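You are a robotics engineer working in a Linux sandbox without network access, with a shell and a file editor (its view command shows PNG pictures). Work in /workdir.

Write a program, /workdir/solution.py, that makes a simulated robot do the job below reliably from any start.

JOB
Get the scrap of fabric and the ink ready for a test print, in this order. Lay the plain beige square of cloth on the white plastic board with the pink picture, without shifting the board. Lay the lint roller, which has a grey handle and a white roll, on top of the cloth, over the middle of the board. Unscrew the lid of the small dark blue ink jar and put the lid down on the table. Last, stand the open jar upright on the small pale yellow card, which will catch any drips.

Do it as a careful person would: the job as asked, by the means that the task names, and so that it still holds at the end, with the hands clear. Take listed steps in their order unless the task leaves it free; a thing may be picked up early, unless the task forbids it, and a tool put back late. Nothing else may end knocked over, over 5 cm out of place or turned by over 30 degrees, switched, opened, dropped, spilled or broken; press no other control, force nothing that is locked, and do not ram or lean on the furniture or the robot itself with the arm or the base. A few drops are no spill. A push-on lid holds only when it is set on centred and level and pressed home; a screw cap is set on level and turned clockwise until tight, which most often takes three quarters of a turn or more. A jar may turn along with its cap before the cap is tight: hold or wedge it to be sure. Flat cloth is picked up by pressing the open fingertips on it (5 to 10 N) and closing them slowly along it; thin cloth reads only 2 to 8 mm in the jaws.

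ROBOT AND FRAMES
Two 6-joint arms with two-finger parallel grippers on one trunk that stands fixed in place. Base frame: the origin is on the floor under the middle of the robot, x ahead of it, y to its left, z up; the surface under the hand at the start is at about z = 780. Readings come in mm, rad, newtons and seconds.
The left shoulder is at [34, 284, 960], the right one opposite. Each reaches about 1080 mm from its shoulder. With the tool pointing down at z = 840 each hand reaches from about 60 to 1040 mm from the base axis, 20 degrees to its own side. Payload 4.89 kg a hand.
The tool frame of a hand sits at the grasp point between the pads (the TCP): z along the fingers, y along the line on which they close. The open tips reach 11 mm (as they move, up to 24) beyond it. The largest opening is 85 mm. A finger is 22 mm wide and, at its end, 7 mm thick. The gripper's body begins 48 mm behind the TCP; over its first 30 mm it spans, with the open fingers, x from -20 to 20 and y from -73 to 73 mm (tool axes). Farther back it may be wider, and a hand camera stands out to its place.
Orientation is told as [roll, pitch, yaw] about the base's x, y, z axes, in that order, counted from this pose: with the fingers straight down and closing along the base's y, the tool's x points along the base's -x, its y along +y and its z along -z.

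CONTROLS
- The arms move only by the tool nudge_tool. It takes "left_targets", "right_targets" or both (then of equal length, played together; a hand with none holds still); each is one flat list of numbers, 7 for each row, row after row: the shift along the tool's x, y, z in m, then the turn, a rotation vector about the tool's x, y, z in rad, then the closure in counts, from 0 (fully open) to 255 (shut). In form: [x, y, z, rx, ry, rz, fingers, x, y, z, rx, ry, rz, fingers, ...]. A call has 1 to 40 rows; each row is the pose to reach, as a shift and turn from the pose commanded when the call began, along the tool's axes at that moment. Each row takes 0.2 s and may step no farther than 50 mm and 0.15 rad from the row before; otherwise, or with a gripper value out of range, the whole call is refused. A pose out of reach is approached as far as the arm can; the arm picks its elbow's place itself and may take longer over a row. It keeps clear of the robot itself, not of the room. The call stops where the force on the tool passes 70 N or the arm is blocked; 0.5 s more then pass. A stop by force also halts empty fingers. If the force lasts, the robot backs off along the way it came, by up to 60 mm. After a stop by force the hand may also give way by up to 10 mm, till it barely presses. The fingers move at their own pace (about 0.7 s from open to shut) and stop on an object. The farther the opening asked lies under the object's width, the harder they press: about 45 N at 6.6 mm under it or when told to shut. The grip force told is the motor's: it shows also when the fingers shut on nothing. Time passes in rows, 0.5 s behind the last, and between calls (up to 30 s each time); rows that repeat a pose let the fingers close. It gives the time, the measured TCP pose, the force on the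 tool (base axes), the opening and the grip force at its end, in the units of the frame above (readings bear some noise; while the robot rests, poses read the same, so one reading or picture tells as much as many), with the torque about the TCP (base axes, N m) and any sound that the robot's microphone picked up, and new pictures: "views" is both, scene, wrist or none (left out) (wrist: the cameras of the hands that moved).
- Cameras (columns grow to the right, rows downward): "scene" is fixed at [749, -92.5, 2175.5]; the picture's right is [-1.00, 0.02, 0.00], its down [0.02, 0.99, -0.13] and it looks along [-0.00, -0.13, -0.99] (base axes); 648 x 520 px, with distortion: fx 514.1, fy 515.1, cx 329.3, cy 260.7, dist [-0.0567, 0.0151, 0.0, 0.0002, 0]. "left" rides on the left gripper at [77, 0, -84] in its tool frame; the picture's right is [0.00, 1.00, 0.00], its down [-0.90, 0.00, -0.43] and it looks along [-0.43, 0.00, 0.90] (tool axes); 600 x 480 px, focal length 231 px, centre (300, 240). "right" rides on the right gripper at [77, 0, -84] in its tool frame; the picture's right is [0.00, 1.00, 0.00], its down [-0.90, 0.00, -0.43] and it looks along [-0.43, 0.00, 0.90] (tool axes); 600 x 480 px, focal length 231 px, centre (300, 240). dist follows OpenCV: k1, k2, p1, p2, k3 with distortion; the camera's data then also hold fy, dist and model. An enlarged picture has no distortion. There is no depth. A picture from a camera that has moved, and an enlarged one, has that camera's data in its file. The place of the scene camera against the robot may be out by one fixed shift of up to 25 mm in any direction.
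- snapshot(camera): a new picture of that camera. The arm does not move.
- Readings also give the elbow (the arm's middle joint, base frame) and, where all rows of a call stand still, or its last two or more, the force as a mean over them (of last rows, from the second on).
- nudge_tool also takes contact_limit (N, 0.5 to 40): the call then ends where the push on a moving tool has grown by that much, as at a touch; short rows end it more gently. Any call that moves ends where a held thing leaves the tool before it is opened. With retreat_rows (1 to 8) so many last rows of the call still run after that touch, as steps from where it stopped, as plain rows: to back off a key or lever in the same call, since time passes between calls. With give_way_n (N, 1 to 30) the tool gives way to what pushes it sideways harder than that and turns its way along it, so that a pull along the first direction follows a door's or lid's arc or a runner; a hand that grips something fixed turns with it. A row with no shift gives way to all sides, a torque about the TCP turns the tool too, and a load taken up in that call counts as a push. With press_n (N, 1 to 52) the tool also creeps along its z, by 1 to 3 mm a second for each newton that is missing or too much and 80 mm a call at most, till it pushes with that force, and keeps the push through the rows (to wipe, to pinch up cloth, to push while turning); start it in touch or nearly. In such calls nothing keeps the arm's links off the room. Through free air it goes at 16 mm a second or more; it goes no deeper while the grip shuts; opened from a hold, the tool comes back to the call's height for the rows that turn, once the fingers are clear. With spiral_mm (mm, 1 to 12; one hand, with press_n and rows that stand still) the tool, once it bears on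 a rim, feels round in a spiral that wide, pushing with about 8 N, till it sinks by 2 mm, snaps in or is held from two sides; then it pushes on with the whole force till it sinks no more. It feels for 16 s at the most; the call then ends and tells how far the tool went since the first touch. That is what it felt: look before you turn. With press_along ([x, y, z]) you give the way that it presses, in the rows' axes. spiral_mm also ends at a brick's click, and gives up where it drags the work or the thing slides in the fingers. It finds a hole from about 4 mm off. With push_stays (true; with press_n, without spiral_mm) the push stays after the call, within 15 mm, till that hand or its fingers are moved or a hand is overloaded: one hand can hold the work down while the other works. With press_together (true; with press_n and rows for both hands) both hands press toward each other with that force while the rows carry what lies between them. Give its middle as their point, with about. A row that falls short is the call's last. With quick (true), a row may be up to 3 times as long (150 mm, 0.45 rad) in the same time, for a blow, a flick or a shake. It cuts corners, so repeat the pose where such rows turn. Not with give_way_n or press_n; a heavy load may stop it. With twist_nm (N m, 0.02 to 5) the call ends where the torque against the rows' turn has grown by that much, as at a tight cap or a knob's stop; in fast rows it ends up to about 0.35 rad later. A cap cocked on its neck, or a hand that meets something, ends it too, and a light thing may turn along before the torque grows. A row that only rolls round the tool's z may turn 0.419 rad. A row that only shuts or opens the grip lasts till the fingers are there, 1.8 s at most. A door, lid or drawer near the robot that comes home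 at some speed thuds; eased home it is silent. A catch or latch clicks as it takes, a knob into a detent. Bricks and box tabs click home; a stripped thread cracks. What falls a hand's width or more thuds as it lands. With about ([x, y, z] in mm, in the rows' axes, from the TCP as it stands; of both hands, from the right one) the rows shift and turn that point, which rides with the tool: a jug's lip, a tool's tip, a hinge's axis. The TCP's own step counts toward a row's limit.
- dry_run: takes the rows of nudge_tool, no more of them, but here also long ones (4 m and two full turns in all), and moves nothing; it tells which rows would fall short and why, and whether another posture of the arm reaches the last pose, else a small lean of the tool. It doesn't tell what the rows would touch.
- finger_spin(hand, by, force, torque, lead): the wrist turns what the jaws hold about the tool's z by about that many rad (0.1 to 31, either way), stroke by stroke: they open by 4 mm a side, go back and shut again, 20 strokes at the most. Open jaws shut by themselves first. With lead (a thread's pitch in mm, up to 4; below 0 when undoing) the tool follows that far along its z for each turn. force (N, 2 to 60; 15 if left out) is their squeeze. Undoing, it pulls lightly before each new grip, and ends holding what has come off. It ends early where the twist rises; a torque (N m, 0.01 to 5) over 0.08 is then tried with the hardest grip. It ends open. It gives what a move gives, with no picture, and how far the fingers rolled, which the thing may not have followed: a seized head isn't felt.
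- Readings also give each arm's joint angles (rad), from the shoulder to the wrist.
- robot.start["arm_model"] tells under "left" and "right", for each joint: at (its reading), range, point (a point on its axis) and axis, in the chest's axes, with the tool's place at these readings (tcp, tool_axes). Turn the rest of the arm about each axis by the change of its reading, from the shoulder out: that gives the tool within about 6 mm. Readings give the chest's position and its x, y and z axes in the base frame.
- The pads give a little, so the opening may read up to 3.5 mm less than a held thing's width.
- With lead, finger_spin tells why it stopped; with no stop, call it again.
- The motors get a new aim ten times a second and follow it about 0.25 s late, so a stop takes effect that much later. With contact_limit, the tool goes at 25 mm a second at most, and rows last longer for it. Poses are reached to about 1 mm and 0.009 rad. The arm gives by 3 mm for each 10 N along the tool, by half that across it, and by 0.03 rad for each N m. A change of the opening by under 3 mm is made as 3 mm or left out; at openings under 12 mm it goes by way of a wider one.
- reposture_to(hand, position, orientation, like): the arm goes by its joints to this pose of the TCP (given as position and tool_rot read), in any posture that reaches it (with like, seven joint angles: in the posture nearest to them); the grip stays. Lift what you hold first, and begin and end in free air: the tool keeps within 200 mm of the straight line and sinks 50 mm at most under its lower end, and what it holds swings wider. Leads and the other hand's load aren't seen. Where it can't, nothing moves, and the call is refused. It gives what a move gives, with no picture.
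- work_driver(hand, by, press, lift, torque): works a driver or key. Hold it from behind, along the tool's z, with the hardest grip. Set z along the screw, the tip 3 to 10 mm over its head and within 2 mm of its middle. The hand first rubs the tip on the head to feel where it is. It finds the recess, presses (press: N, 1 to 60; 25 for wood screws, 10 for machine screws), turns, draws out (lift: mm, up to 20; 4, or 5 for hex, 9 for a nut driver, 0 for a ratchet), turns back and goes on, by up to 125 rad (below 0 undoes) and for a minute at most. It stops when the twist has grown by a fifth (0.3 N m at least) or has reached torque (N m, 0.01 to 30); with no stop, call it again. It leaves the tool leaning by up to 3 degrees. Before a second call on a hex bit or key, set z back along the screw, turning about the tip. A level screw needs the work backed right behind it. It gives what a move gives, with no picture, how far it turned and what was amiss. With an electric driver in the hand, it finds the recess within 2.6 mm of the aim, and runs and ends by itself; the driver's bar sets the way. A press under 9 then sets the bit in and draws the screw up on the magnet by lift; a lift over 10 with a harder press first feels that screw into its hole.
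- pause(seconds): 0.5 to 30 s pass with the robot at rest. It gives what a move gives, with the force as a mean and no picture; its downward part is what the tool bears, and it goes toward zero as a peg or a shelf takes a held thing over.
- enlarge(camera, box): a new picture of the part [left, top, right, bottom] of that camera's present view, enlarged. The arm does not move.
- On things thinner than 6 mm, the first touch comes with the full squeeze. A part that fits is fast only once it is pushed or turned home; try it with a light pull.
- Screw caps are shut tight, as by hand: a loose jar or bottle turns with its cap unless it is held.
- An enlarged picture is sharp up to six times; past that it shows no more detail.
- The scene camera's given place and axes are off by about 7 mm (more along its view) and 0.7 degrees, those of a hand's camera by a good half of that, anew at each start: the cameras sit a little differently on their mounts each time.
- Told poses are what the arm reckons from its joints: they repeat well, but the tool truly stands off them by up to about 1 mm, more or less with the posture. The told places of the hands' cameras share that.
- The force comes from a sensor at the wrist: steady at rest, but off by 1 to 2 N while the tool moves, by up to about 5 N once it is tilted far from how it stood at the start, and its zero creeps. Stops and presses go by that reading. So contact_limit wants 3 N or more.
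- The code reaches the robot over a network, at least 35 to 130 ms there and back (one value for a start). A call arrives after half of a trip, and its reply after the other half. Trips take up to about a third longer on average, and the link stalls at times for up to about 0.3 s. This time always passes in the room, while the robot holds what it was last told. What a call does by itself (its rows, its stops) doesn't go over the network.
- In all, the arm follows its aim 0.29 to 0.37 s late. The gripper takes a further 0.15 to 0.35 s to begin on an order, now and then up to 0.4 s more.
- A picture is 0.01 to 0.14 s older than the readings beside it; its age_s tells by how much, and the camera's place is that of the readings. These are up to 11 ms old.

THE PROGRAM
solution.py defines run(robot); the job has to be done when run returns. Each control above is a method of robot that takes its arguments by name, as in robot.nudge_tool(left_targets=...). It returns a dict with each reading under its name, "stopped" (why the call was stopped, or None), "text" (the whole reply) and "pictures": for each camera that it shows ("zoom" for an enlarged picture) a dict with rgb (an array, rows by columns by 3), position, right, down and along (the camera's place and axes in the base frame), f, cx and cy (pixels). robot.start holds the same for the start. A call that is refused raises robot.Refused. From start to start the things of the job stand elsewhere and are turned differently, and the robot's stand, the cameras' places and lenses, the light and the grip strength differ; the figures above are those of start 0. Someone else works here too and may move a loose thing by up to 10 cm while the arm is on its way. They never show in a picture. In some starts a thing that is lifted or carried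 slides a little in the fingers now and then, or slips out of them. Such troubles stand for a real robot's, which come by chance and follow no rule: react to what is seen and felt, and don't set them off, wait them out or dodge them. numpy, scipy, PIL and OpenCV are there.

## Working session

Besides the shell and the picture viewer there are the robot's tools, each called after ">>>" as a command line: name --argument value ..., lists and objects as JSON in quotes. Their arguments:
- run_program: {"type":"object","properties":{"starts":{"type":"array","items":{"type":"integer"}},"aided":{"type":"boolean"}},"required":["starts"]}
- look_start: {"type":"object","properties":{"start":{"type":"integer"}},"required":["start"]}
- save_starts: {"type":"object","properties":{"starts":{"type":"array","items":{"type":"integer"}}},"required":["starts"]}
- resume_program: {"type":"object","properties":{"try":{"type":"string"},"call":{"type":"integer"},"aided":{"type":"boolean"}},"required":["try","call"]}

Start 0 reads:
clock: 0.0
left_position: [562.9, 188.4, 1043.6]
left_tool_rot: [0.0, 0.002, -0.002]
left_ft_force: [0.0, 0.0, 0.0]
left_torque: [0.0, 0.0, 0.0]
left_width: 85.1
left_gripper_force: 0.1
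left_joint angles: [0.187, 0.134, 0.0, 1.681, 1.815, 1.571, 0.187]
left_elbow: [115.0, 401.9, 1381.0]
right_position: [626.6, -275.0, 1061.0]
right_tool_rot: [0.0, 0.0, -0.002]
right_ft_force: [0.0, 0.0, 0.0]
right_torque: [0.0, 0.0, 0.0]
right_width: 85.1
right_gripper_force: 0.1
right_joint angles: [0.019, 0.199, 0.0, 1.56, 1.761, 1.571, 0.019]
right_elbow: [144.0, -411.1, 1377.0]
chest position: [0.0, -0.0, 960.0]
chest axes: [[1.0, -0.0002, 0.0], [0.0002, 1.0, 0.0], [0.0, 0.0, 1.0]]
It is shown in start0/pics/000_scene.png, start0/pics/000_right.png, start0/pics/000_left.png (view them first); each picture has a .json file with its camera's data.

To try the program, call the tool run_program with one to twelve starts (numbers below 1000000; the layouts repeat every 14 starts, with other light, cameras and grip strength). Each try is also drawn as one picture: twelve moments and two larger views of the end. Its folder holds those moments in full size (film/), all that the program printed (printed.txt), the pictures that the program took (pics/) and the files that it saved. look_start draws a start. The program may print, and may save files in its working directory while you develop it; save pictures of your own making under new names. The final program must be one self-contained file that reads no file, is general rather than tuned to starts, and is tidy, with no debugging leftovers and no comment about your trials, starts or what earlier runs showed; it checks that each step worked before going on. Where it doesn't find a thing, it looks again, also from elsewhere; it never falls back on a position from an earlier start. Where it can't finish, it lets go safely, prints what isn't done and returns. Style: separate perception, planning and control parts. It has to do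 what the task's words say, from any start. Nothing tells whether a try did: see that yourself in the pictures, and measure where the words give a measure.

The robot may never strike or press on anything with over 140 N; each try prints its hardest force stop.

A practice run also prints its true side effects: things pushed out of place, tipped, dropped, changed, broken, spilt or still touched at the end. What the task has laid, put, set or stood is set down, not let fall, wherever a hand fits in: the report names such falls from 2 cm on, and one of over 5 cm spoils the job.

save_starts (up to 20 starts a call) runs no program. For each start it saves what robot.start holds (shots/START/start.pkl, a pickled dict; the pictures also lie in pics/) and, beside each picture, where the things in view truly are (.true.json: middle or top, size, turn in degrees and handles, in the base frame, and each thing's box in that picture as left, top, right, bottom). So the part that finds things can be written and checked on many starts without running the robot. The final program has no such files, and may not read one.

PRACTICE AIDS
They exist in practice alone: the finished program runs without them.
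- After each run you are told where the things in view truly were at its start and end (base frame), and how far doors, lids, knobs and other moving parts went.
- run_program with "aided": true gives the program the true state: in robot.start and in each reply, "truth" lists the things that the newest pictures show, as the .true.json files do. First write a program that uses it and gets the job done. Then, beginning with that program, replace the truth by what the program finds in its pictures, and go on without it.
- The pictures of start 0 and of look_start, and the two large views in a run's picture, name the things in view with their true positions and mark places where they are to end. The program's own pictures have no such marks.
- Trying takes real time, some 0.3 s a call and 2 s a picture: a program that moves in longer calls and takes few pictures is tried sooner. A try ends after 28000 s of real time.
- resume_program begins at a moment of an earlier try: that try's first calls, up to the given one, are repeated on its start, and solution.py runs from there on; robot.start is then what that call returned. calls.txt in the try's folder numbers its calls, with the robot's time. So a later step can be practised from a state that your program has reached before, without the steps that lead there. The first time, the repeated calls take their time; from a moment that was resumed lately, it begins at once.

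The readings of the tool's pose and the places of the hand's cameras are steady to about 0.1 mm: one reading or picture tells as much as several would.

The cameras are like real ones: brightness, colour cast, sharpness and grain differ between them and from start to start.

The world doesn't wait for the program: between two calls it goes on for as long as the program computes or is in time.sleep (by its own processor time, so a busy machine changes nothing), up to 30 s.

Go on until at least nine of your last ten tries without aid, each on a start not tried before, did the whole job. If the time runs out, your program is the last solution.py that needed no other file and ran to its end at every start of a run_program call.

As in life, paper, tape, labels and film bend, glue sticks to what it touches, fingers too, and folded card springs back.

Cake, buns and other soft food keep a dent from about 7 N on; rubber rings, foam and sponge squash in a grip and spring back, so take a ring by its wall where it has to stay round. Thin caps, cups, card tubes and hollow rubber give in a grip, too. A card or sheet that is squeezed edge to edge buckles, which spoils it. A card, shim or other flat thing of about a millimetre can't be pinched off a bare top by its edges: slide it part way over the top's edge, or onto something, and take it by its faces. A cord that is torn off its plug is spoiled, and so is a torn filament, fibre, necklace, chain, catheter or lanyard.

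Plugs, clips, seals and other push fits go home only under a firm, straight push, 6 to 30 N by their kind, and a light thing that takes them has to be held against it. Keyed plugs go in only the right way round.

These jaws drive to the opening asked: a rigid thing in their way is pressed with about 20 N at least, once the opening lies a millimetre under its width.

```bash
cd /workdir; ls -laR . | head -50; cat start0/pics/*.json; nproc; free -g; python3 -c "import cv2, scipy, numpy, sys; print(cv2.__version__, scipy.__version__, numpy.__version__, sys.version)"; pip list 2>/dev/null
```

```text
.:
total 16
drwxr-xr-x  4 agent agent 4096 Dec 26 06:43 .
drwxr-xr-x 22 root  root  4096 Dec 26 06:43 ..
drwxr-xr-x  2 agent agent 4096 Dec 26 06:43 pics
drwxr-xr-x  3 agent agent 4096 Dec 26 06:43 start0

./pics:
total 8
drwxr-xr-x 2 agent agent 4096 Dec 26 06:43 .
drwxr-xr-x 4 agent agent 4096 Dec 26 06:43 ..

./start0:
total 12
drwxr-xr-x 3 agent agent 4096 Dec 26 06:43 .
drwxr-xr-x 4 agent agent 4096 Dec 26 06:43 ..
drwxr-xr-x 2 agent agent 4096 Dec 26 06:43 pics

./start0/pics:
total 1440
drwxr-xr-x 2 agent agent   4096 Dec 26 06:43 .
drwxr-xr-x 3 agent agent   4096 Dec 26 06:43 ..
-rw-r--r-- 1 agent agent    195 Jan  1  1970 000_left.json
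-rw-r--r-- 1 agent agent 451225 Jan  1  1970 000_left.png
-rw-r--r-- 1 agent agent    194 Jan  1  1970 000_right.json
-rw-r--r-- 1 agent agent 460363 Jan  1  1970 000_right.png
-rw-r--r-- 1 agent agent    271 Jan  1  1970 000_scene.json
-rw-r--r-- 1 agent agent 534145 Jan  1  1970 000_scene.png
{"position": [486.8, 188.1, 1126.8], "right": [0.0005, 1.0, -0.0004], "down": [0.9035, -0.0003, 0.4286], "along": [0.4286, -0.0005, -0.9035], "f": 231.0, "cx": 300.0, "cy": 240.0, "age_s": 0.128}{"position": [548.7, -275.2, 1145.4], "right": [0.0003, 1.0, 0.0003], "down": [0.9027, -0.0004, 0.4304], "along": [0.4304, 0.0002, -0.9027], "f": 231.0, "cx": 300.0, "cy": 240.0, "age_s": 0.112}{"position": [749.0, -92.5, 2175.5], "right": [-0.9997, 0.0229, 0.0], "down": [0.0228, 0.9917, -0.1268], "along": [-0.0029, -0.1267, -0.9919], "f": 514.1, "cx": 329.3, "cy": 260.7, "fy": 515.1, "dist": [-0.0567, 0.0151, 0.0, 0.0002, 0], "model": "radial", "age_s": 0.123}2
               total        used        free      shared  buff/cache   available
Mem:               3           0           3           0           0           3
Swap:              0           0           0
4.12.0 1.16.1 2.3.5 3.13.15 (main, Aug  5 2026, 12:25:43) [GCC 15.3.0]
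```

View /workdir/start0/pics/000_scene.png

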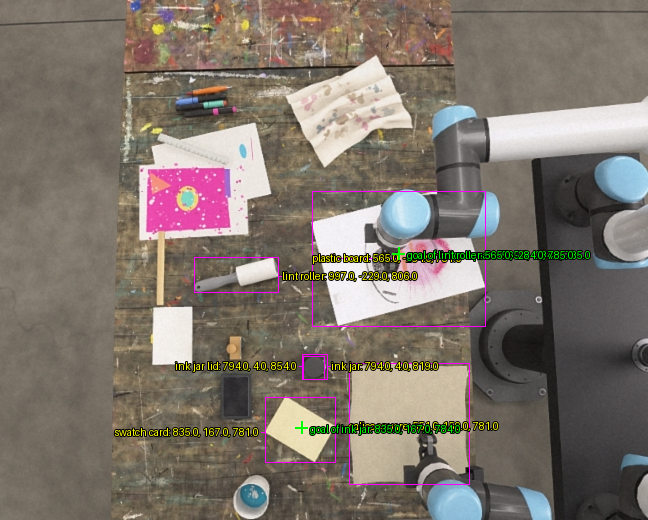

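View /workdir/start0/pics/000_right.png

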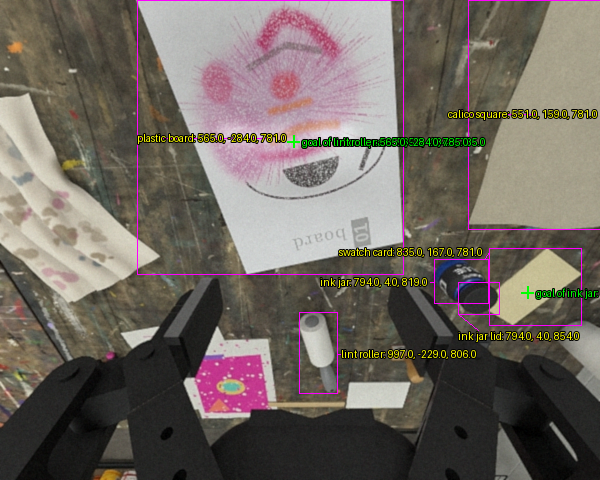

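View /workdir/start0/pics/000_left.png

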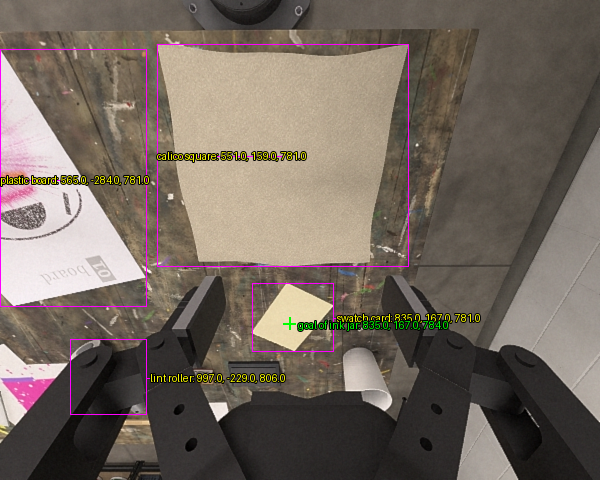

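>>> save_starts --starts '[0,1,2,3,4,5,6,7,8,9,10,11,12,13,14,15,16,17,18,19]'

```text
shots/0: start.pkl, pics/000_scene.true.json, pics/000_right.true.json, pics/000_left.true.json
shots/1: start.pkl, pics/000_scene.true.json, pics/000_right.true.json, pics/000_left.true.json
shots/2: start.pkl, pics/000_scene.true.json, pics/000_right.true.json, pics/000_left.true.json
shots/3: start.pkl, pics/000_scene.true.json, pics/000_right.true.json, pics/000_left.true.json
shots/4: start.pkl, pics/000_scene.true.json, pics/000_right.true.json, pics/000_left.true.json
shots/5: start.pkl, pics/000_scene.true.json, pics/000_right.true.json, pics/000_left.true.json
shots/6: start.pkl, pics/000_scene.true.json, pics/000_right.true.json, pics/000_left.true.json
shots/7: start.pkl, pics/000_scene.true.json, pics/000_right.true.json, pics/000_left.true.json
shots/8: start.pkl, pics/000_scene.true.json, pics/000_right.true.json, pics/000_left.true.json
shots/9: start.pkl, pics/000_scene.true.json, pics/000_right.true.json, pics/000_left.true.json
shots/10: start.pkl, pics/000_scene.true.json, pics/000_right.true.json, pics/000_left.true.json
shots/11: start.pkl, pics/000_scene.true.json, pics/000_right.true.json, pics/000_left.true.json
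shots/12: start.pkl, pics/000_scene.true.json, pics/000_right.true.json, pics/000_left.true.json
shots/13: start.pkl, pics/000_scene.true.json, pics/000_right.true.json, pics/000_left.true.json
shots/14: start.pkl, pics/000_scene.true.json, pics/000_right.true.json, pics/000_left.true.json
shots/15: start.pkl, pics/000_scene.true.json, pics/000_right.true.json, pics/000_left.true.json
shots/16: start.pkl, pics/000_scene.true.json, pics/000_right.true.json, pics/000_left.true.json
shots/17: start.pkl, pics/000_scene.true.json, pics/000_right.true.json, pics/000_left.true.json
shots/18: start.pkl, pics/000_scene.true.json, pics/000_right.true.json, pics/000_left.true.json
shots/19: start.pkl, pics/000_scene.true.json, pics/000_right.true.json, pics/000_left.true.json
```

```bash
cd /workdir; ls -R shots/0; cat shots/0/pics/000_scene.true.json; echo; python3 -c "
import pickle
s=pickle.load(open('shots/0/start.pkl','rb'))
for k,v in s.items():
    if k=='pictures':
        for c,p in v.items(): print(c,{a:(b if a!='rgb' else b.shape) for a,b in p.items()})
    else: print(k,':',v)
"
```

```text
shots/0:
pics
start.pkl

shots/0/pics:
000_left.json
000_left.png
000_left.true.json
000_right.json
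000_right.png
000_right.true.json
000_scene.json
000_scene.png
000_scene.true.json
{"time_s": 0.0, "things": [{"name": "calico square", "centre": [551.0, 159.0, 781.0], "corners": [[697.0, 6.0, 781.0], [699.0, 309.0, 781.0], [396.0, 318.0, 781.0], [394.0, 15.0, 781.0]], "top_z": 782.0, "own_corners": [[396.0, 318.0, 781.0], [394.0, 15.0, 781.0], [697.0, 6.0, 781.0], [699.0, 309.0, 781.0]], "lies_open": 1.0, "box": [349, 363, 469, 484]}, {"name": "plastic board", "centre": [565.0, -284.0, 781.0], "size": [287.0, 408.0, 2.0], "yaw": -77.0, "tilt": 0, "foot_top_z": [780.0, 782.0], "box": [312, 191, 485, 326]}, {"name": "lint roller", "centre": [997.0, -229.0, 806.0], "size": [217.0, 51.0, 51.0], "yaw": -167.0, "tilt": 0, "foot_top_z": [780.0, 831.0], "handles": [[1052.0, -216.0, 806.0]], "box": [194, 257, 278, 292]}, {"name": "ink jar", "centre": [794.0, 4.0, 819.0], "size": [62.0, 62.0, 78.0], "yaw": -90.0, "tilt": 0, "foot_top_z": [780.0, 858.0], "box": [302, 354, 327, 379]}, {"name": "side table", "top": [854.0, -211.0, 780.0], "size": [1182.0, 908.0], "yaw": -90.0}, {"name": "swatch card", "centre": [835.0, 167.0, 781.0], "size": [150.0, 105.0, 2.0], "yaw": 149.0, "tilt": 0, "foot_top_z": [780.0, 781.0], "box": [265, 397, 335, 462]}, {"name": "ink jar lid", "centre": [794.0, 4.0, 854.0], "size": [53.0, 52.0, 14.0], "yaw": -90.0, "tilt": 0, "foot_top_z": [847.0, 861.0], "box": [303, 356, 324, 379]}]}
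stopped : None
text : clock: 0.0
left_position: [562.9, 188.4, 1043.6]
left_tool_rot: [0.0, 0.002, -0.002]
left_ft_force: [0.0, 0.0, 0.0]
left_torque: [0.0, 0.0, 0.0]
left_width: 85.1
left_gripper_force: 0.1
left_joint angles: [0.187, 0.134, 0.0, 1.681, 1.815, 1.571, 0.187]
left_elbow: [115.0, 401.9, 1381.0]
right_position: [626.6, -275.0, 1061.0]
right_tool_rot: [0.0, 0.0, -0.002]
right_ft_force: [0.0, 0.0, 0.0]
right_torque: [0.0, 0.0, 0.0]
right_width: 85.1
right_gripper_force: 0.1
right_joint angles: [0.019, 0.199, 0.0, 1.56, 1.761, 1.571, 0.019]
right_elbow: [144.0, -411.1, 1377.0]
chest position: [0.0, -0.0, 960.0]
chest axes: [[1.0, -0.0002, 0.0], [0.0002, 1.0, 0.0], [0.0, 0.0, 1.0]]
clock : 0.0
left_position : [562.9, 188.4, 1043.6]
left_tool_rot : [0.0, 0.002, -0.002]
left_ft_force : [0.0, 0.0, 0.0]
left_torque : [0.0, 0.0, 0.0]
left_width : 85.1
left_gripper_force : 0.1
left_joint angles : [0.187, 0.134, 0.0, 1.681, 1.815, 1.571, 0.187]
left_elbow : [115.0, 401.9, 1381.0]
right_position : [626.6, -275.0, 1061.0]
right_tool_rot : [0.0, 0.0, -0.002]
right_ft_force : [0.0, 0.0, 0.0]
right_torque : [0.0, 0.0, 0.0]
right_width : 85.1
right_gripper_force : 0.1
right_joint angles : [0.019, 0.199, 0.0, 1.56, 1.761, 1.571, 0.019]
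right_elbow : [144.0, -411.1, 1377.0]
chest position : [0.0, -0.0, 960.0]
chest axes : [[1.0, -0.0002, 0.0], [0.0002, 1.0, 0.0], [0.0, 0.0, 1.0]]
scene {'position': array([ 749. ,  -92.5, 2175.5]), 'right': array([-0.9997,  0.0229,  0.    ]), 'down': array([ 0.0228,  0.9917, -0.1268]), 'along': array([-0.0029, -0.1267, -0.9919]), 'f': 514.1, 'cx': 329.3, 'cy': 260.7, 'fy': 515.1, 'dist': array([-0.0567,  0.0151,  0.    ,  0.0002,  0.    ]), 'model': 'radial', 'age_s': 0.123, 'rgb': (520, 648, 3)}
right {'position': array([ 548.7, -275.2, 1145.4]), 'right': array([3.e-04, 1.e+00, 3.e-04]), 'down': array([ 9.027e-01, -4.000e-04,  4.304e-01]), 'along': array([ 4.304e-01,  2.000e-04, -9.027e-01]), 'f': 231.0, 'cx': 300.0, 'cy': 240.0, 'age_s': 0.112, 'rgb': (480, 600, 3)}
left {'position': array([ 486.8,  188.1, 1126.8]), 'right': array([ 5.e-04,  1.e+00, -4.e-04]), 'down': array([ 9.035e-01, -3.000e-04,  4.286e-01]), 'along': array([ 4.286e-01, -5.000e-04, -9.035e-01]), 'f': 231.0, 'cx': 300.0, 'cy': 240.0, 'age_s': 0.128, 'rgb': (480, 600, 3)}
arm_model : {'left': {'at': [0.18675, 0.13509, 0.0, 1.68162, 1.81567, 1.5701, 0.18588], 'range': [[-2.96706, 2.96706], [-1.65806, 1.95477], [0.0, 0.0], [0.03491, 2.86234], [-1.15192, 4.76475], [-2.96706, 2.96706], [-3.05433, 3.05433]], 'point': [[60.0, 420.0, 0.0], [34.4, 284.4, 0.0], [34.4, 284.4, 0.0], [115.0, 402.5, 421.1], [488.6, 331.9, 325.7], [465.0, 207.1, 325.7], [563.1, 188.4, 225.6]], 'axis': [[0.0, 0.0, -1.0], [0.1857, 0.9826, 0.0], [0.0, 0.0, 0.0], [0.1857, 0.9826, 0.0], [-0.1857, -0.9826, 0.0], [0.9826, -0.1857, -0.001], [0.0011, 0.0006, 1.0]], 'slides': [False, False, False, False, False, False, False], 'tcp': [563.0, 188.4, 83.6], 'tool_axes': [[-1.0, 0.0009, 0.0011], [0.0009, 1.0, -0.0006], [-0.0011, -0.0006, -1.0]]},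 'right': {'at': [0.0192, 0.19932, 0.0, 1.56032, 1.76051, 1.57062, 0.0199], 'range': [[-2.96706, 2.96706], [-1.65806, 1.95477], [0.0, 0.0], [0.03491, 2.86234], [-1.15192, 4.76475], [-2.96706, 2.96706], [-3.05433, 3.05433]], 'point': [[60.0, -420.0, 0.0], [57.4, -282.0, 0.0], [57.4, -282.0, 0.0], [144.0, -411.4, 416.6], [529.0, -404.0, 343.0], [526.5, -277.0, 343.0], [626.6, -275.1, 243.0]], 'axis': [[0.0, 0.0, 1.0], [-0.0192, 0.9998, 0.0], [0.0, 0.0, 0.0], [-0.0192, 0.9998, 0.0], [0.0192, -0.9998, 0.0], [-0.9998, -0.0192, -0.0008], [0.0008, 0.0001, -1.0]], 'slides': [False, False, False, False, False, False, False], 'tcp': [626.7, -275.1, 101.0], 'tool_axes': [[-1.0, 0.0007, -0.0008], [0.0007, 1.0, 0.0001], [0.0008, 0.0001, -1.0]]}}
```

```bash
cd /workdir; mkdir -p tmp; python3 -c "
from PIL import Image
import numpy as np
for n,(a,b) in enumerate([(0,6),(6,12),(12,18)]):
    ims=[Image.open(f'shots/{i}/pics/000_scene.png') for i in range(a,b)]
    W=Image.new('RGB',(648*3,520*2))
    for k,im in enumerate(ims): W.paste(im,(648*(k%3),520*(k//3)))
    W.save(f'tmp/m{n}.png')
"
```

```text
(no output)
```

View /workdir/tmp/m0.png

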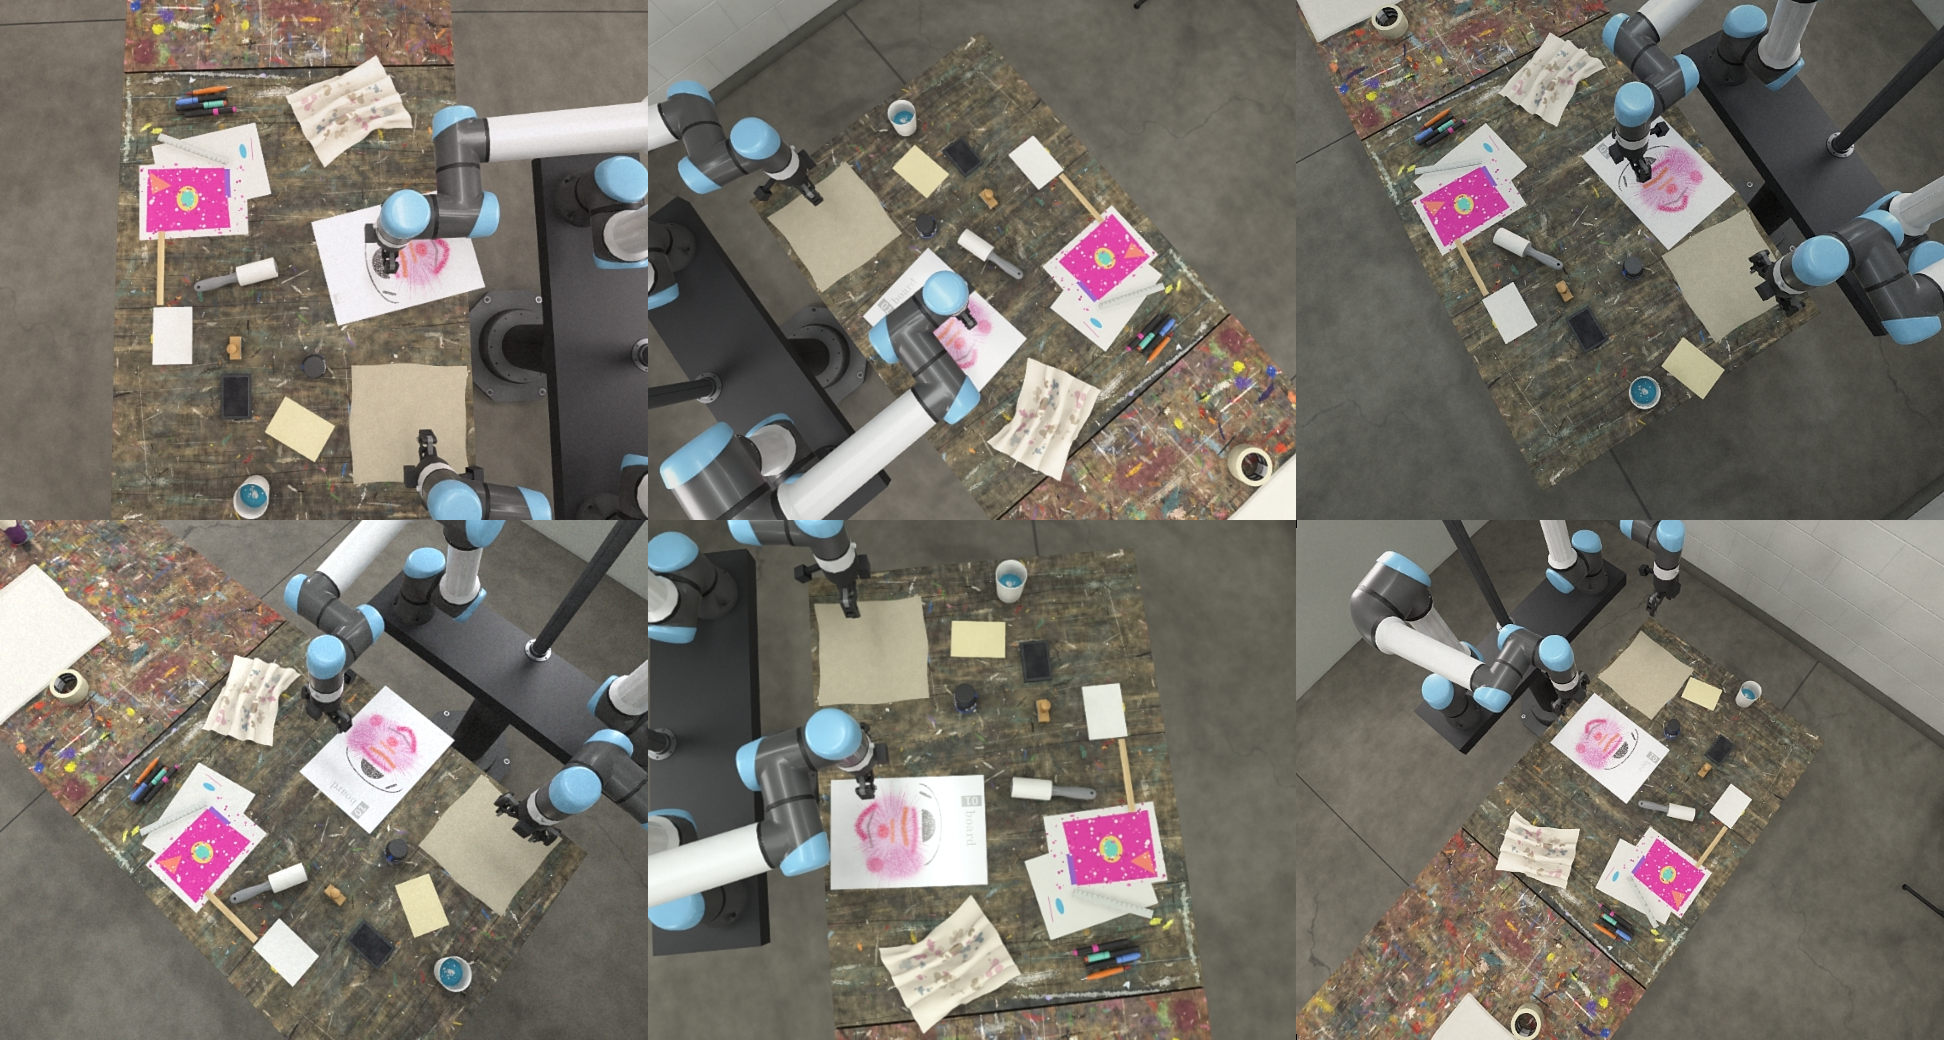

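View /workdir/tmp/m1.png

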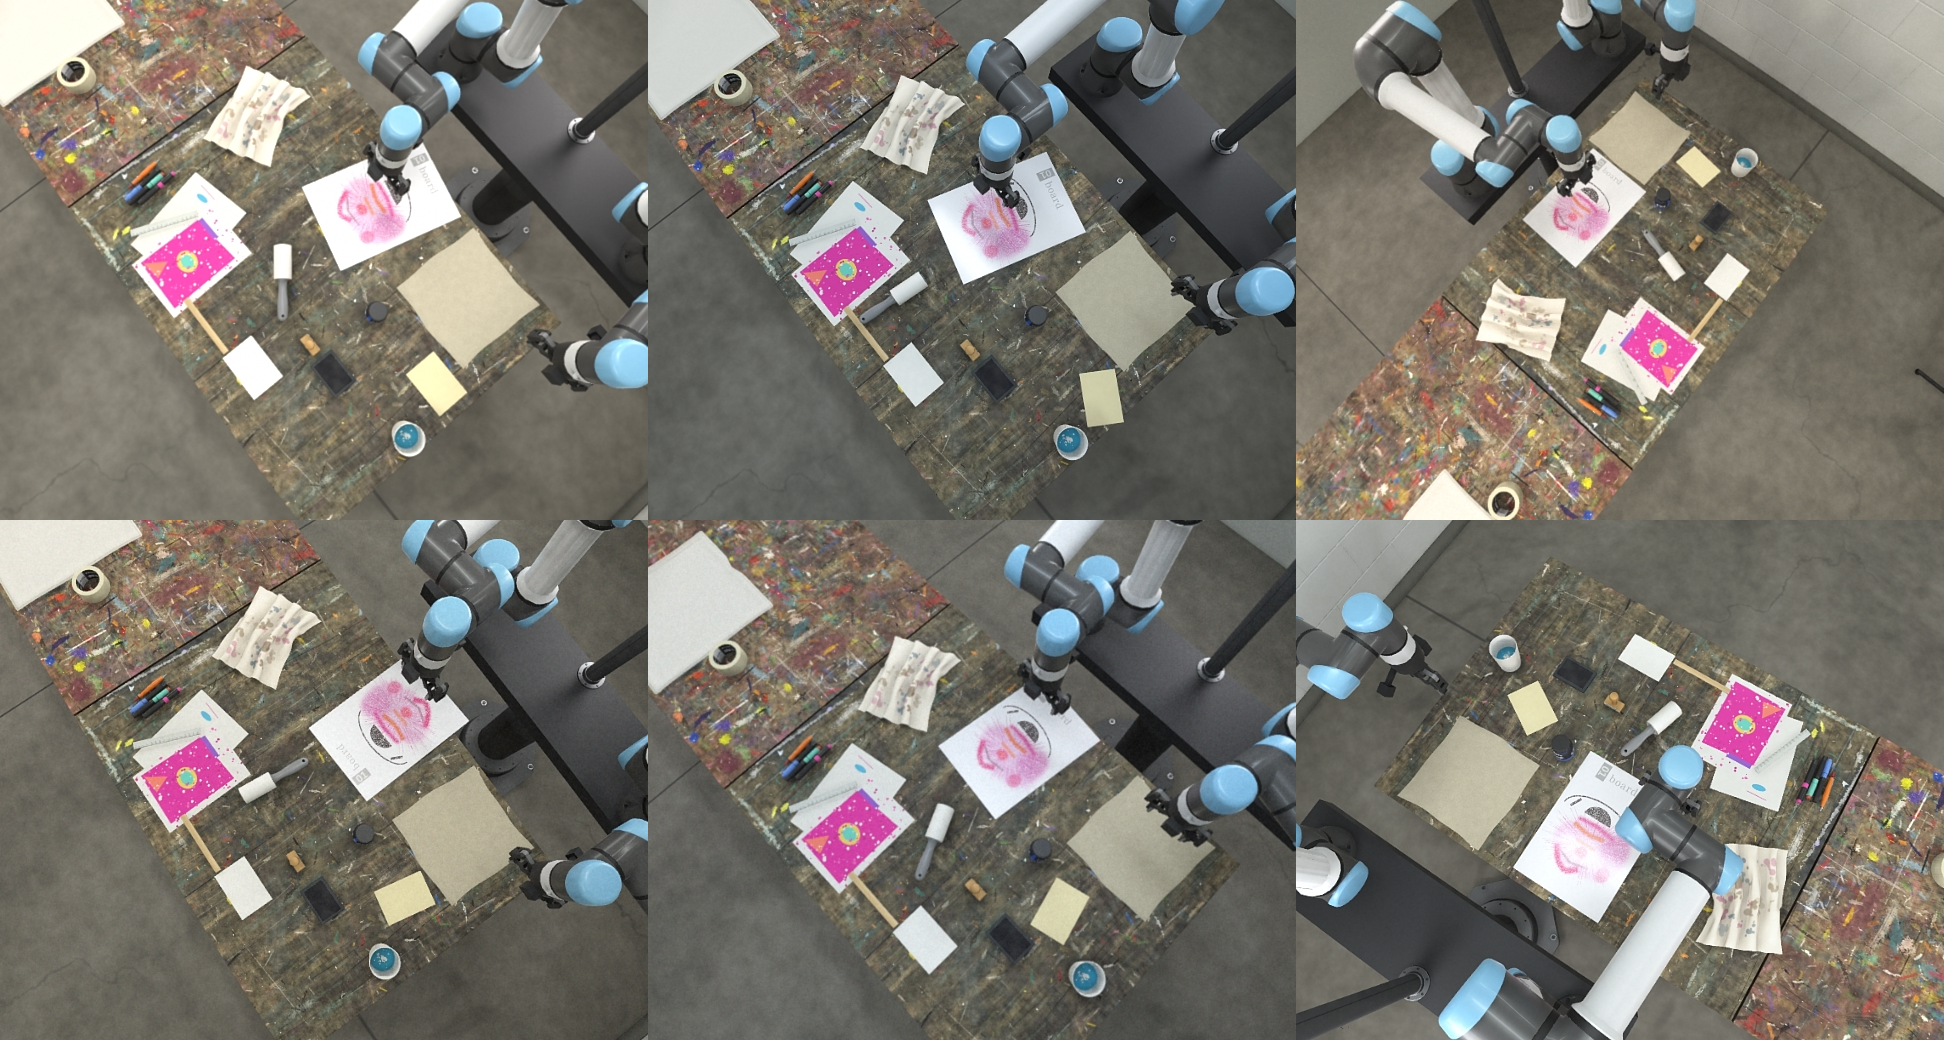

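View /workdir/tmp/m2.png

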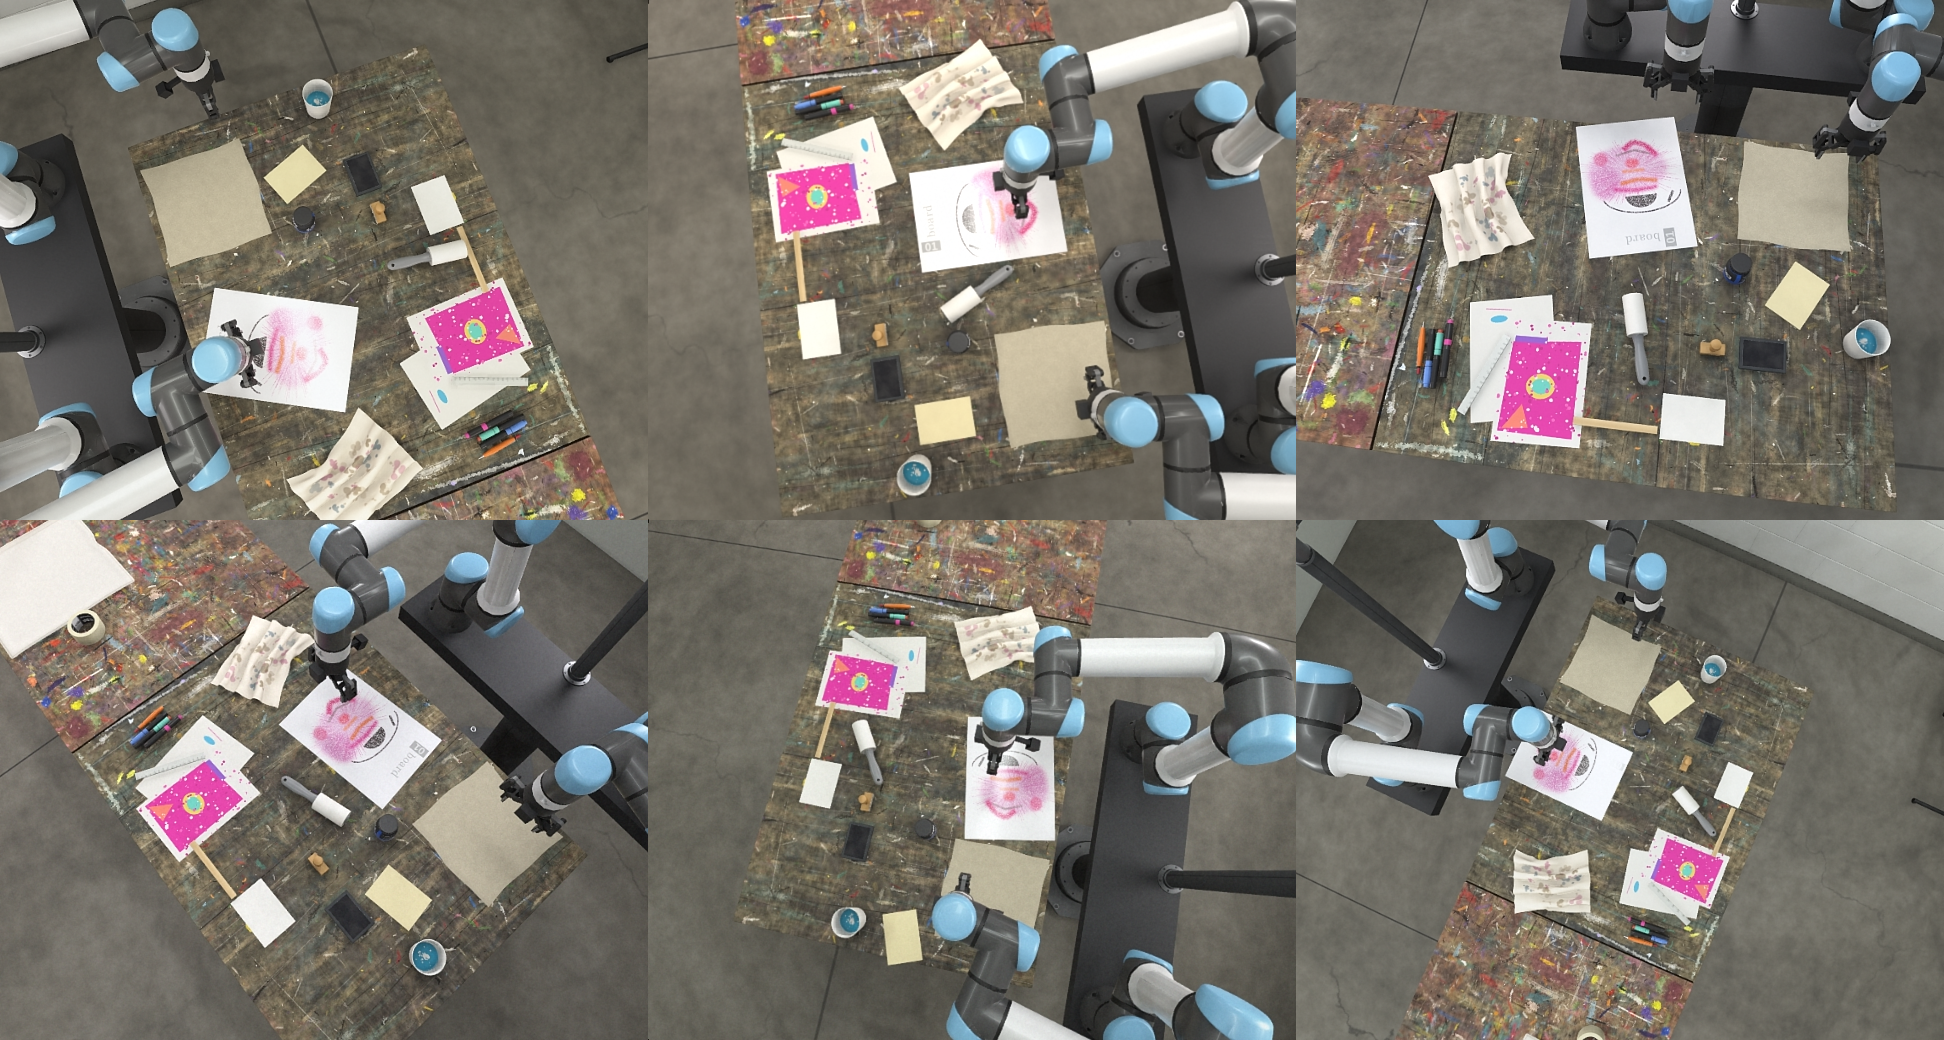

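```bash
cd /workdir; python3 -c "
import json,pickle
for i in range(20):
    T={}
    for c in ['left','right','scene']:
        for t in json.load(open(f'shots/{i}/pics/000_{c}.true.json'))['things']: T[t['name']]=t
    s=pickle.load(open(f'shots/{i}/start.pkl','rb'))
    print(i, 'L',s['left_position'],'R',s['right_position'],'chest',s['chest position'],'cam',s['pictures']['scene']['position'])
    for n,t in sorted(T.items()):
        print('    ',n,t.get('centre',t.get('top')),t.get('size',''),t.get('yaw',''),[c[:2] for c in t.get('corners',[])] or '')
" | tr -d ' ' | sed 's/\.0//g' | paste -sd' ' | sed 's/ \([0-9]*\)L/\n\1 L/g'
```

```text
0L[562.9,188.4,1043.6]R[626.6,-275,1061]chest[0,-0,960]cam[749.-92.52175.5] calicosquare[551,159,781][[697,6],[699,309],[396,318],[394,15]] inkjar[794,4,819][62,62,78]-90 inkjarlid[794,4,854][53,52,14]-90 lintroller[997,-229,806][217,51,51]-167 plasticboard[565,-284,781][287,408,2]-77 sidetable[854,-211,780][1182,908]-90 swatchcard[835,167,781][150,105,2]149
1 L[535.7,165.1,1084.2]R[636.6,-289,1094.8]chest[-0,-0,959.8]cam[627.9-371.32165.] calicosquare[501,159,781][[647,7],[649,309],[346,318],[344,15]] inkjar[717,-31,819][62,62,78]-90 inkjarlid[717,-31,854][53,52,14]-90 lintroller[814,-227,806][217,51,51]106 mixingcup[873,280,828][84,80,95]-90 plasticboard[569,-303,781][287,408,2]8 sidetable[804,-211,780][1182,908]-90 swatchcard[816,129,781][150,105,2]-81
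2 L[506.3,240.6,1135.8]R[586.4,-196.2,1043.6]chest[0.1,-0.1,960]cam[868.3199.42123.5] calicosquare[451,159,781][[597,7],[599,309],[296,318],[294,15]] inkjar[694,0,819][62,62,78]-90 inkjarlid[694,0,854][53,52,14]-90 lintroller[929,-205,806][217,51,51]-58 plasticboard[464,-223,781][287,408,2]-170 rubberstamp[900,-49,816][60,28,73]-90 sidetable[754,-211,780][1182,908]-90 swatchcard[695,333,781][150,105,2]110
3 L[585,242.1,1078.9]R[671.5,-275.2,1062]chest[0,0.1,959.8]cam[1053.583.62140.8] calicosquare[551,259,781][[697,106],[699,409],[396,418],[394,115]] inkjar[760,69,819][62,62,78]-90 inkjarlid[760,69,854][53,52,14]-90 lintroller[1072,-136,806][217,51,51]153 mixingcup[916,380,828][84,80,95]-90 plasticboard[560,-162,781][287,408,2]-91 sidetable[854,-111,780][1182,908]-90 stainedrag[686,-597,788][[863,-640],[757,-429],[508,-538],[603,-758]] swatchcard[823,220,781][150,105,2]-119
4 L[521.1,205.8,1092.6]R[530.8,-179.8,1100.6]chest[-0.2,-0,960.1]cam[717.8-397.92158.8] calicosquare[501,209,781][[647,57],[649,359],[346,368],[344,65]] inkjar[744,34,819][62,62,78]-90 inkjarlid[744,34,854][53,52,14]-90 lintroller[949,-235,806][217,51,51]169 plasticboard[559,-300,781][287,408,2]-94 sidetable[804,-161,780][1182,908]-90 swatchcard[798,212,781][150,105,2]-7
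5 L[522.4,295.9,1108.4]R[532,-176.1,1125.3]chest[0.1,0.1,960.2]cam[949.4-436.12142.2] calicosquare[551,209,781][[697,57],[699,359],[395,368],[394,65]] inkjar[794,67,819][62,62,78]-90 inkjarlid[794,67,854][53,52,14]-90 lintroller[975,-207,806][217,51,51]26 plasticboard[634,-143,781][287,408,2]-90 sidetable[854,-161,780][1182,908]-90 swatchcard[792,289,781][150,105,2]-166
6 L[616.5,329.2,1141.2]R[588.2,-228.2,1035.7]chest[-0.2,-0.1,960]cam[968.2-6.42154.] calicosquare[551,159,781][[697,6],[699,309],[396,318],[394,15]] inkjar[794,24,819][62,62,78]-90 inkjarlid[794,24,854][53,52,14]-90 lintroller[950,-216,806][217,51,51]-128 plasticboard[560,-225,781][287,408,2]75 sidetable[854,-211,780][1182,908]-90 swatchcard[787,291,781][150,105,2]-90
7 L[514.4,222.4,1133.6]R[653.1,-282,1073.5]chest[-0.1,-0.1,959.8]cam[937.7-9.72166.3] calicosquare[501,159,781][[647,7],[649,309],[346,318],[344,15]] inkjar[744,22,819][62,62,78]-90 inkjarlid[744,22,854][53,52,14]-90 lintroller[1031,-284,806][217,51,51]175 plasticboard[605,-266,781][287,408,2]73 sidetable[804,-211,780][1182,908]-90 swatchcard[749,320,781][150,105,2]57
8 L[529.8,183.4,1131.6]R[511.5,-229.7,1087.2]chest[-0.1,0,960.1]cam[921.8-493.82129.3] calicosquare[451,159,781][[597,7],[599,309],[296,318],[294,15]] inkjar[694,-5,819][62,62,78]-90 inkjarlid[694,-5,854][53,52,14]-90 lintroller[829,-173,806][217,51,51]-15 plasticboard[471,-210,781][287,408,2]-2 sidetable[754,-211,780][1182,908]-90 swatchcard[714,209,781][150,105,2]172
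9 L[568.6,282.4,1091.8]R[512,-227.4,1136.6]chest[-0,0.1,960]cam[9.1390e+02-2000e+002.1648e+03] calicosquare[551,159,781][[697,6],[699,309],[396,318],[394,15]] inkjar[794,-7,819][62,62,78]-90 inkjarlid[794,-7,854][53,52,14]-90 lintroller[914,-292,806][217,51,51]-5 plasticboard[531,-236,781][287,408,2]-87 sidetable[854,-211,780][1182,908]-90 swatchcard[799,212,781][150,105,2]-11
10 L[532.1,175.7,1115.6]R[510.9,-230.6,1099.7]chest[0,0,959.9]cam[972.644.22145.1] calicosquare[501,209,781][[647,57],[649,359],[346,368],[344,65]] inkjar[722,19,819][62,62,78]-90 inkjarlid[722,19,854][53,52,14]-90 lintroller[925,-209,806][217,51,51]-153 plasticboard[527,-254,781][287,408,2]83 sidetable[804,-161,780][1182,908]-90 swatchcard[797,174,781][150,105,2]15
11 L[583.2,304.9,1106.3]R[645.3,-330,1067.7]chest[0,0.2,959.9]cam[404.2-358.62128.3] calicosquare[451,209,781][[597,57],[599,359],[296,368],[294,65]] inkjar[672,19,819][62,62,78]-90 inkjarlid[672,19,854][53,52,14]-90 lintroller[857,-169,806][217,51,51]-16 mixingcup[828,330,828][84,80,95]-90 plasticboard[512,-191,781][287,408,2]-90 sidetable[754,-161,780][1182,908]-90 stainedrag[586,-647,788][[763,-690],[657,-479],[408,-588],[503,-808]] swatchcard[738,181,781][150,105,2]-121
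12 L[625,359.7,1050.4]R[507.7,-237.4,1039]chest[0,-0,960.1]cam[712.-265.32177.5] calicosquare[501,209,781][[647,57],[649,359],[346,368],[344,65]] inkjar[744,55,819][62,62,78]-90 inkjarlid[744,55,854][53,52,14]-90 lintroller[1028,-162,806][217,51,51]-7 mixingcup[900,366,828][84,80,95]-90 plasticboard[556,-256,781][287,408,2]62 sidetable[804,-161,780][1182,908]-90 swatchcard[767,198,781][150,105,2]21
13 L[514.8,221.2,1047.6]R[606.9,-262.2,1038.3]chest[0.2,0.1,960.2]cam[744.444.52163.7] calicosquare[551,209,781][[697,56],[699,359],[396,368],[394,65]] inkjar[794,61,819][62,62,78]-90 inkjarlid[794,61,854][53,52,14]-90 lintroller[722,-64,806][217,51,51]27 plasticboard[663,-283,781][287,408,2]-90 sidetable[854,-161,780][1182,908]-90 swatchcard[862,262,781][150,105,2]0
14 L[577.7,183,1040.2]R[523.1,-200.6,1122.3]chest[-0,-0,960]cam[1253.3-228.72096.6] calicosquare[551,159,781][[697,6],[699,309],[396,318],[394,15]] inkjar[794,4,819][62,62,78]-90 inkjarlid[794,4,854][53,52,14]-90 lintroller[997,-229,806][217,51,51]-167 plasticboard[565,-284,781][287,408,2]-77 sidetable[854,-211,780][1182,908]-90 swatchcard[835,167,781][150,105,2]149
15 L[535.5,166.4,1088.7]R[647.1,-344.3,1095.1]chest[-0,0.2,960]cam[1025.786.22113.9] calicosquare[501,159,781][[647,7],[649,309],[345,318],[344,15]] inkjar[717,-31,819][62,62,78]-90 inkjarlid[717,-31,854][53,52,14]-90 lintroller[814,-227,806][217,51,51]106 mixingcup[873,280,828][84,80,95]-90 plasticboard[569,-303,781][287,408,2]8 sidetable[804,-211,780][1182,908]-90 swatchcard[816,129,781][150,105,2]-81
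16 L[532.5,175.3,1093.7]R[519.6,-209.4,1103.8]chest[0.1,0.1,959.8]cam[496.983.72149.4] calicosquare[451,159,781][[597,7],[599,309],[296,318],[294,15]] inkjar[694,0,819][62,62,78]-90 inkjarlid[694,0,854][53,52,14]-90 lintroller[929,-205,806][217,51,51]-58 mixingcup[850,311,828][84,80,95]-90 plasticboard[464,-223,781][287,408,2]-170 sidetable[754,-211,780][1182,908]-90 swatchcard[695,333,781][150,105,2]110
17 L[640.5,328,1051.9]R[542.8,-138.8,1084]chest[0,-0.2,960.1]cam[804.3-216.2178.] calicosquare[551,259,781][[697,106],[699,409],[396,418],[394,115]] inkjar[760,69,819][62,62,78]-90 inkjarlid[760,69,854][53,52,14]-90 lintroller[1072,-136,806][217,51,51]153 mixingcup[916,380,828][84,80,95]-90 plasticboard[560,-162,781][287,408,2]-91 sidetable[854,-111,780][1182,908]-90 swatchcard[823,220,781][150,105,2]-119
18 L[581.9,222.9,1130.3]R[519.4,-209.9,1070.3]chest[-0,-0.2,960.1]cam[1026.649.32132.9] calicosquare[501,209,781][[647,57],[649,359],[346,368],[344,65]] inkjar[744,34,819][62,62,78]-90 inkjarlid[744,34,854][53,52,14]-90 lintroller[949,-235,806][217,51,51]169 plasticboard[559,-300,781][287,408,2]-94 sidetable[804,-161,780][1182,908]-90 swatchcard[798,212,781][150,105,2]-7
19 L[565.2,230.2,1108.6]R[602.9,-164.8,1045.2]chest[-0.1,0,959.8]cam[718.867.22158.] calicosquare[551,209,781][[697,56],[699,359],[396,368],[394,65]] inkjar[794,67,819][62,62,78]-90 inkjarlid[794,67,854][53,52,14]-90 lintroller[975,-207,806][217,51,51]26 plasticboard[634,-143,781][287,408,2]-90 sidetable[854,-161,780][1182,908]-90 swatchcard[792,289,781][150,105,2]-166
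```

```bash
mkdir -p /workdir/dev && cd /workdir/dev && cat > xlib.py <<'EOF'
import numpy as np, cv2, time
from scipy.spatial.transform import Rotation as Rot
np.set_printoptions(precision=1, suppress=True, linewidth=160)
R0 = np.diag([-1., 1., -1.])
def rz(a): return Rot.from_euler('z', a).as_matrix()
def down(yaw): return rz(yaw) @ R0
def counts(w): return float(np.clip(255 * (1 - w / 85.), 0, 255))
class X:
    def __init__(s, robot):
        s.r = robot; s.last = robot.start; s.truth = {}
        s.w = {h: (85. if robot.start[h+'_gripper_force'] < 5 and robot.start[h+'_width'] > 80 else 0. if robot.start[h+'_gripper_force'] >= 5 else robot.start[h+'_width']) for h in ('left', 'right')}
        s.take(robot.start)
    def take(s, rep):
        if 'left_position' in rep: s.last = rep
        t = rep.get('truth')
        if t:
            if isinstance(t, dict): t = t.get('things', t)
            for q in t: s.truth[q['name']] = q
        return rep
    def pose(s, h):
        return np.array(s.last[h + '_position']), Rot.from_euler('xyz', s.last[h + '_tool_rot']).as_matrix() @ R0
    def show(s, tag, hands=('left', 'right')):
        L = s.last
        print(f"[{tag}] t={L['clock']} stop={L['stopped']}")
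        for h in hands:
            print('   ', h, L[h + '_position'], L[h + '_tool_rot'], 'F', L[h + '_ft_force'], 'T', L[h + '_torque'], 'w', L[h + '_width'], 'g', L[h + '_gripper_force'])
    def rows(s, h, poses):
        p0, Q0 = s.pose(h); out = []
        for p, Q, w in poses:
            out += list(Q0.T @ (p - p0) / 1000) + list(Rot.from_matrix(Q0.T @ Q).as_rotvec()) + [counts(w)]
        return [float(v) for v in out]
    def play(s, tracks, **kw):
        n = len(next(iter(tracks.values())))
        for i in range(0, n, 40):
            a = {h + '_targets': s.rows(h, t[i:i + 40]) for h, t in tracks.items()}
            rep = s.take(s.r.nudge_tool(**a, **kw))
            for h, t in tracks.items(): s.w[h] = t[i:i + 40][-1][2]
            if rep['stopped']: break
        return rep
    def line(s, h, p, Q, w, n, start=None):
        p0, Q0 = start or s.pose(h)
        p = p0 if p is None else np.array(p, float); Q = Q0 if Q is None else Q
        rv = Rot.from_matrix(Q0.T @ Q).as_rotvec()
        return [(p0 + (p - p0) * k / n, Q0 @ Rot.from_rotvec(rv * k / n).as_matrix(), s.w[h] if w is None else w) for k in range(1, n + 1)]
    def go(s, step=35., turn=.12, hold=0, **kw):
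        goals = {h: kw.pop(h) for h in ('left', 'right') if h in kw}
        n = 1
        for h, (p, Q, w) in goals.items():
            p0, Q0 = s.pose(h)
            if p is not None: n = max(n, int(np.ceil(np.linalg.norm(np.array(p) - p0) / step)))
            if Q is not None: n = max(n, int(np.ceil(Rot.from_matrix(Q0.T @ Q).magnitude() / turn)))
        tr = {h: s.line(h, *g, n) for h, g in goals.items()}
        tr = {h: t + [t[-1]] * hold for h, t in tr.items()}
        return s.play(tr, **kw)
    def jaws(s, n=1, **kw):
        goals = {h: kw.pop(h) for h in ('left', 'right') if h in kw}
        return s.play({h: [(*s.pose(h), s.w[h] + (w - s.w[h]) * k / n) for k in range(1, n + 1)] for h, w in goals.items()}, **kw)
    def snap(s, cam): return s.take(s.r.snapshot(camera=cam))
EOF
cat > e1.py <<'EOF'
def run(robot):
    x = X(robot)
    print(type(robot.start['truth']), str(robot.start['truth'])[:300])
    c = np.array(x.truth['calico square']['corners']); b = x.truth['plastic board']
    far = c[np.argsort(-c[:, 0])[:2]]; far = far[np.argsort(far[:, 1])]
    u = far[1] - far[0]; u /= np.linalg.norm(u); n = np.array([u[1], -u[0], 0])
    P = {'right': far[0] + 30 * u - 40 * n, 'left': far[1] - 30 * u - 40 * n}
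    a = np.arctan2(n[1], n[0])
    Q = {'right': down(a - np.pi / 2), 'left': down(a + np.pi / 2)}
    t0 = time.time()
    x.go(**{h: ([*P[h][:2], 900], Q[h], 50) for h in P}, views='both'); x.show('above'); print(x.last['text'])
    x.go(**{h: ([*P[h][:2], 815], Q[h], 50) for h in P}); x.show('near')
    for h in P:
        x.go(**{h: ([*P[h][:2], 790], Q[h], 50)}, step=3, contact_limit=4); x.show('touch'); print(x.last['text'][:200])
    x.jaws(n=3, left=50, right=50, press_n=7); x.show('press')
    x.jaws(n=15, left=0, right=0, press_n=7, views='both'); x.show('pinch'); print(x.last['text'][:300])
    x.go(**{h: (x.pose(h)[0] + [0, 0, 40], None, 0) for h in P}, step=10, views='both'); x.show('lift')
    print(x.truth['calico square'])
    print(time.time() - t0)
EOF
cat xlib.py e1.py > ../solution.py
```

```text
(no output)
```

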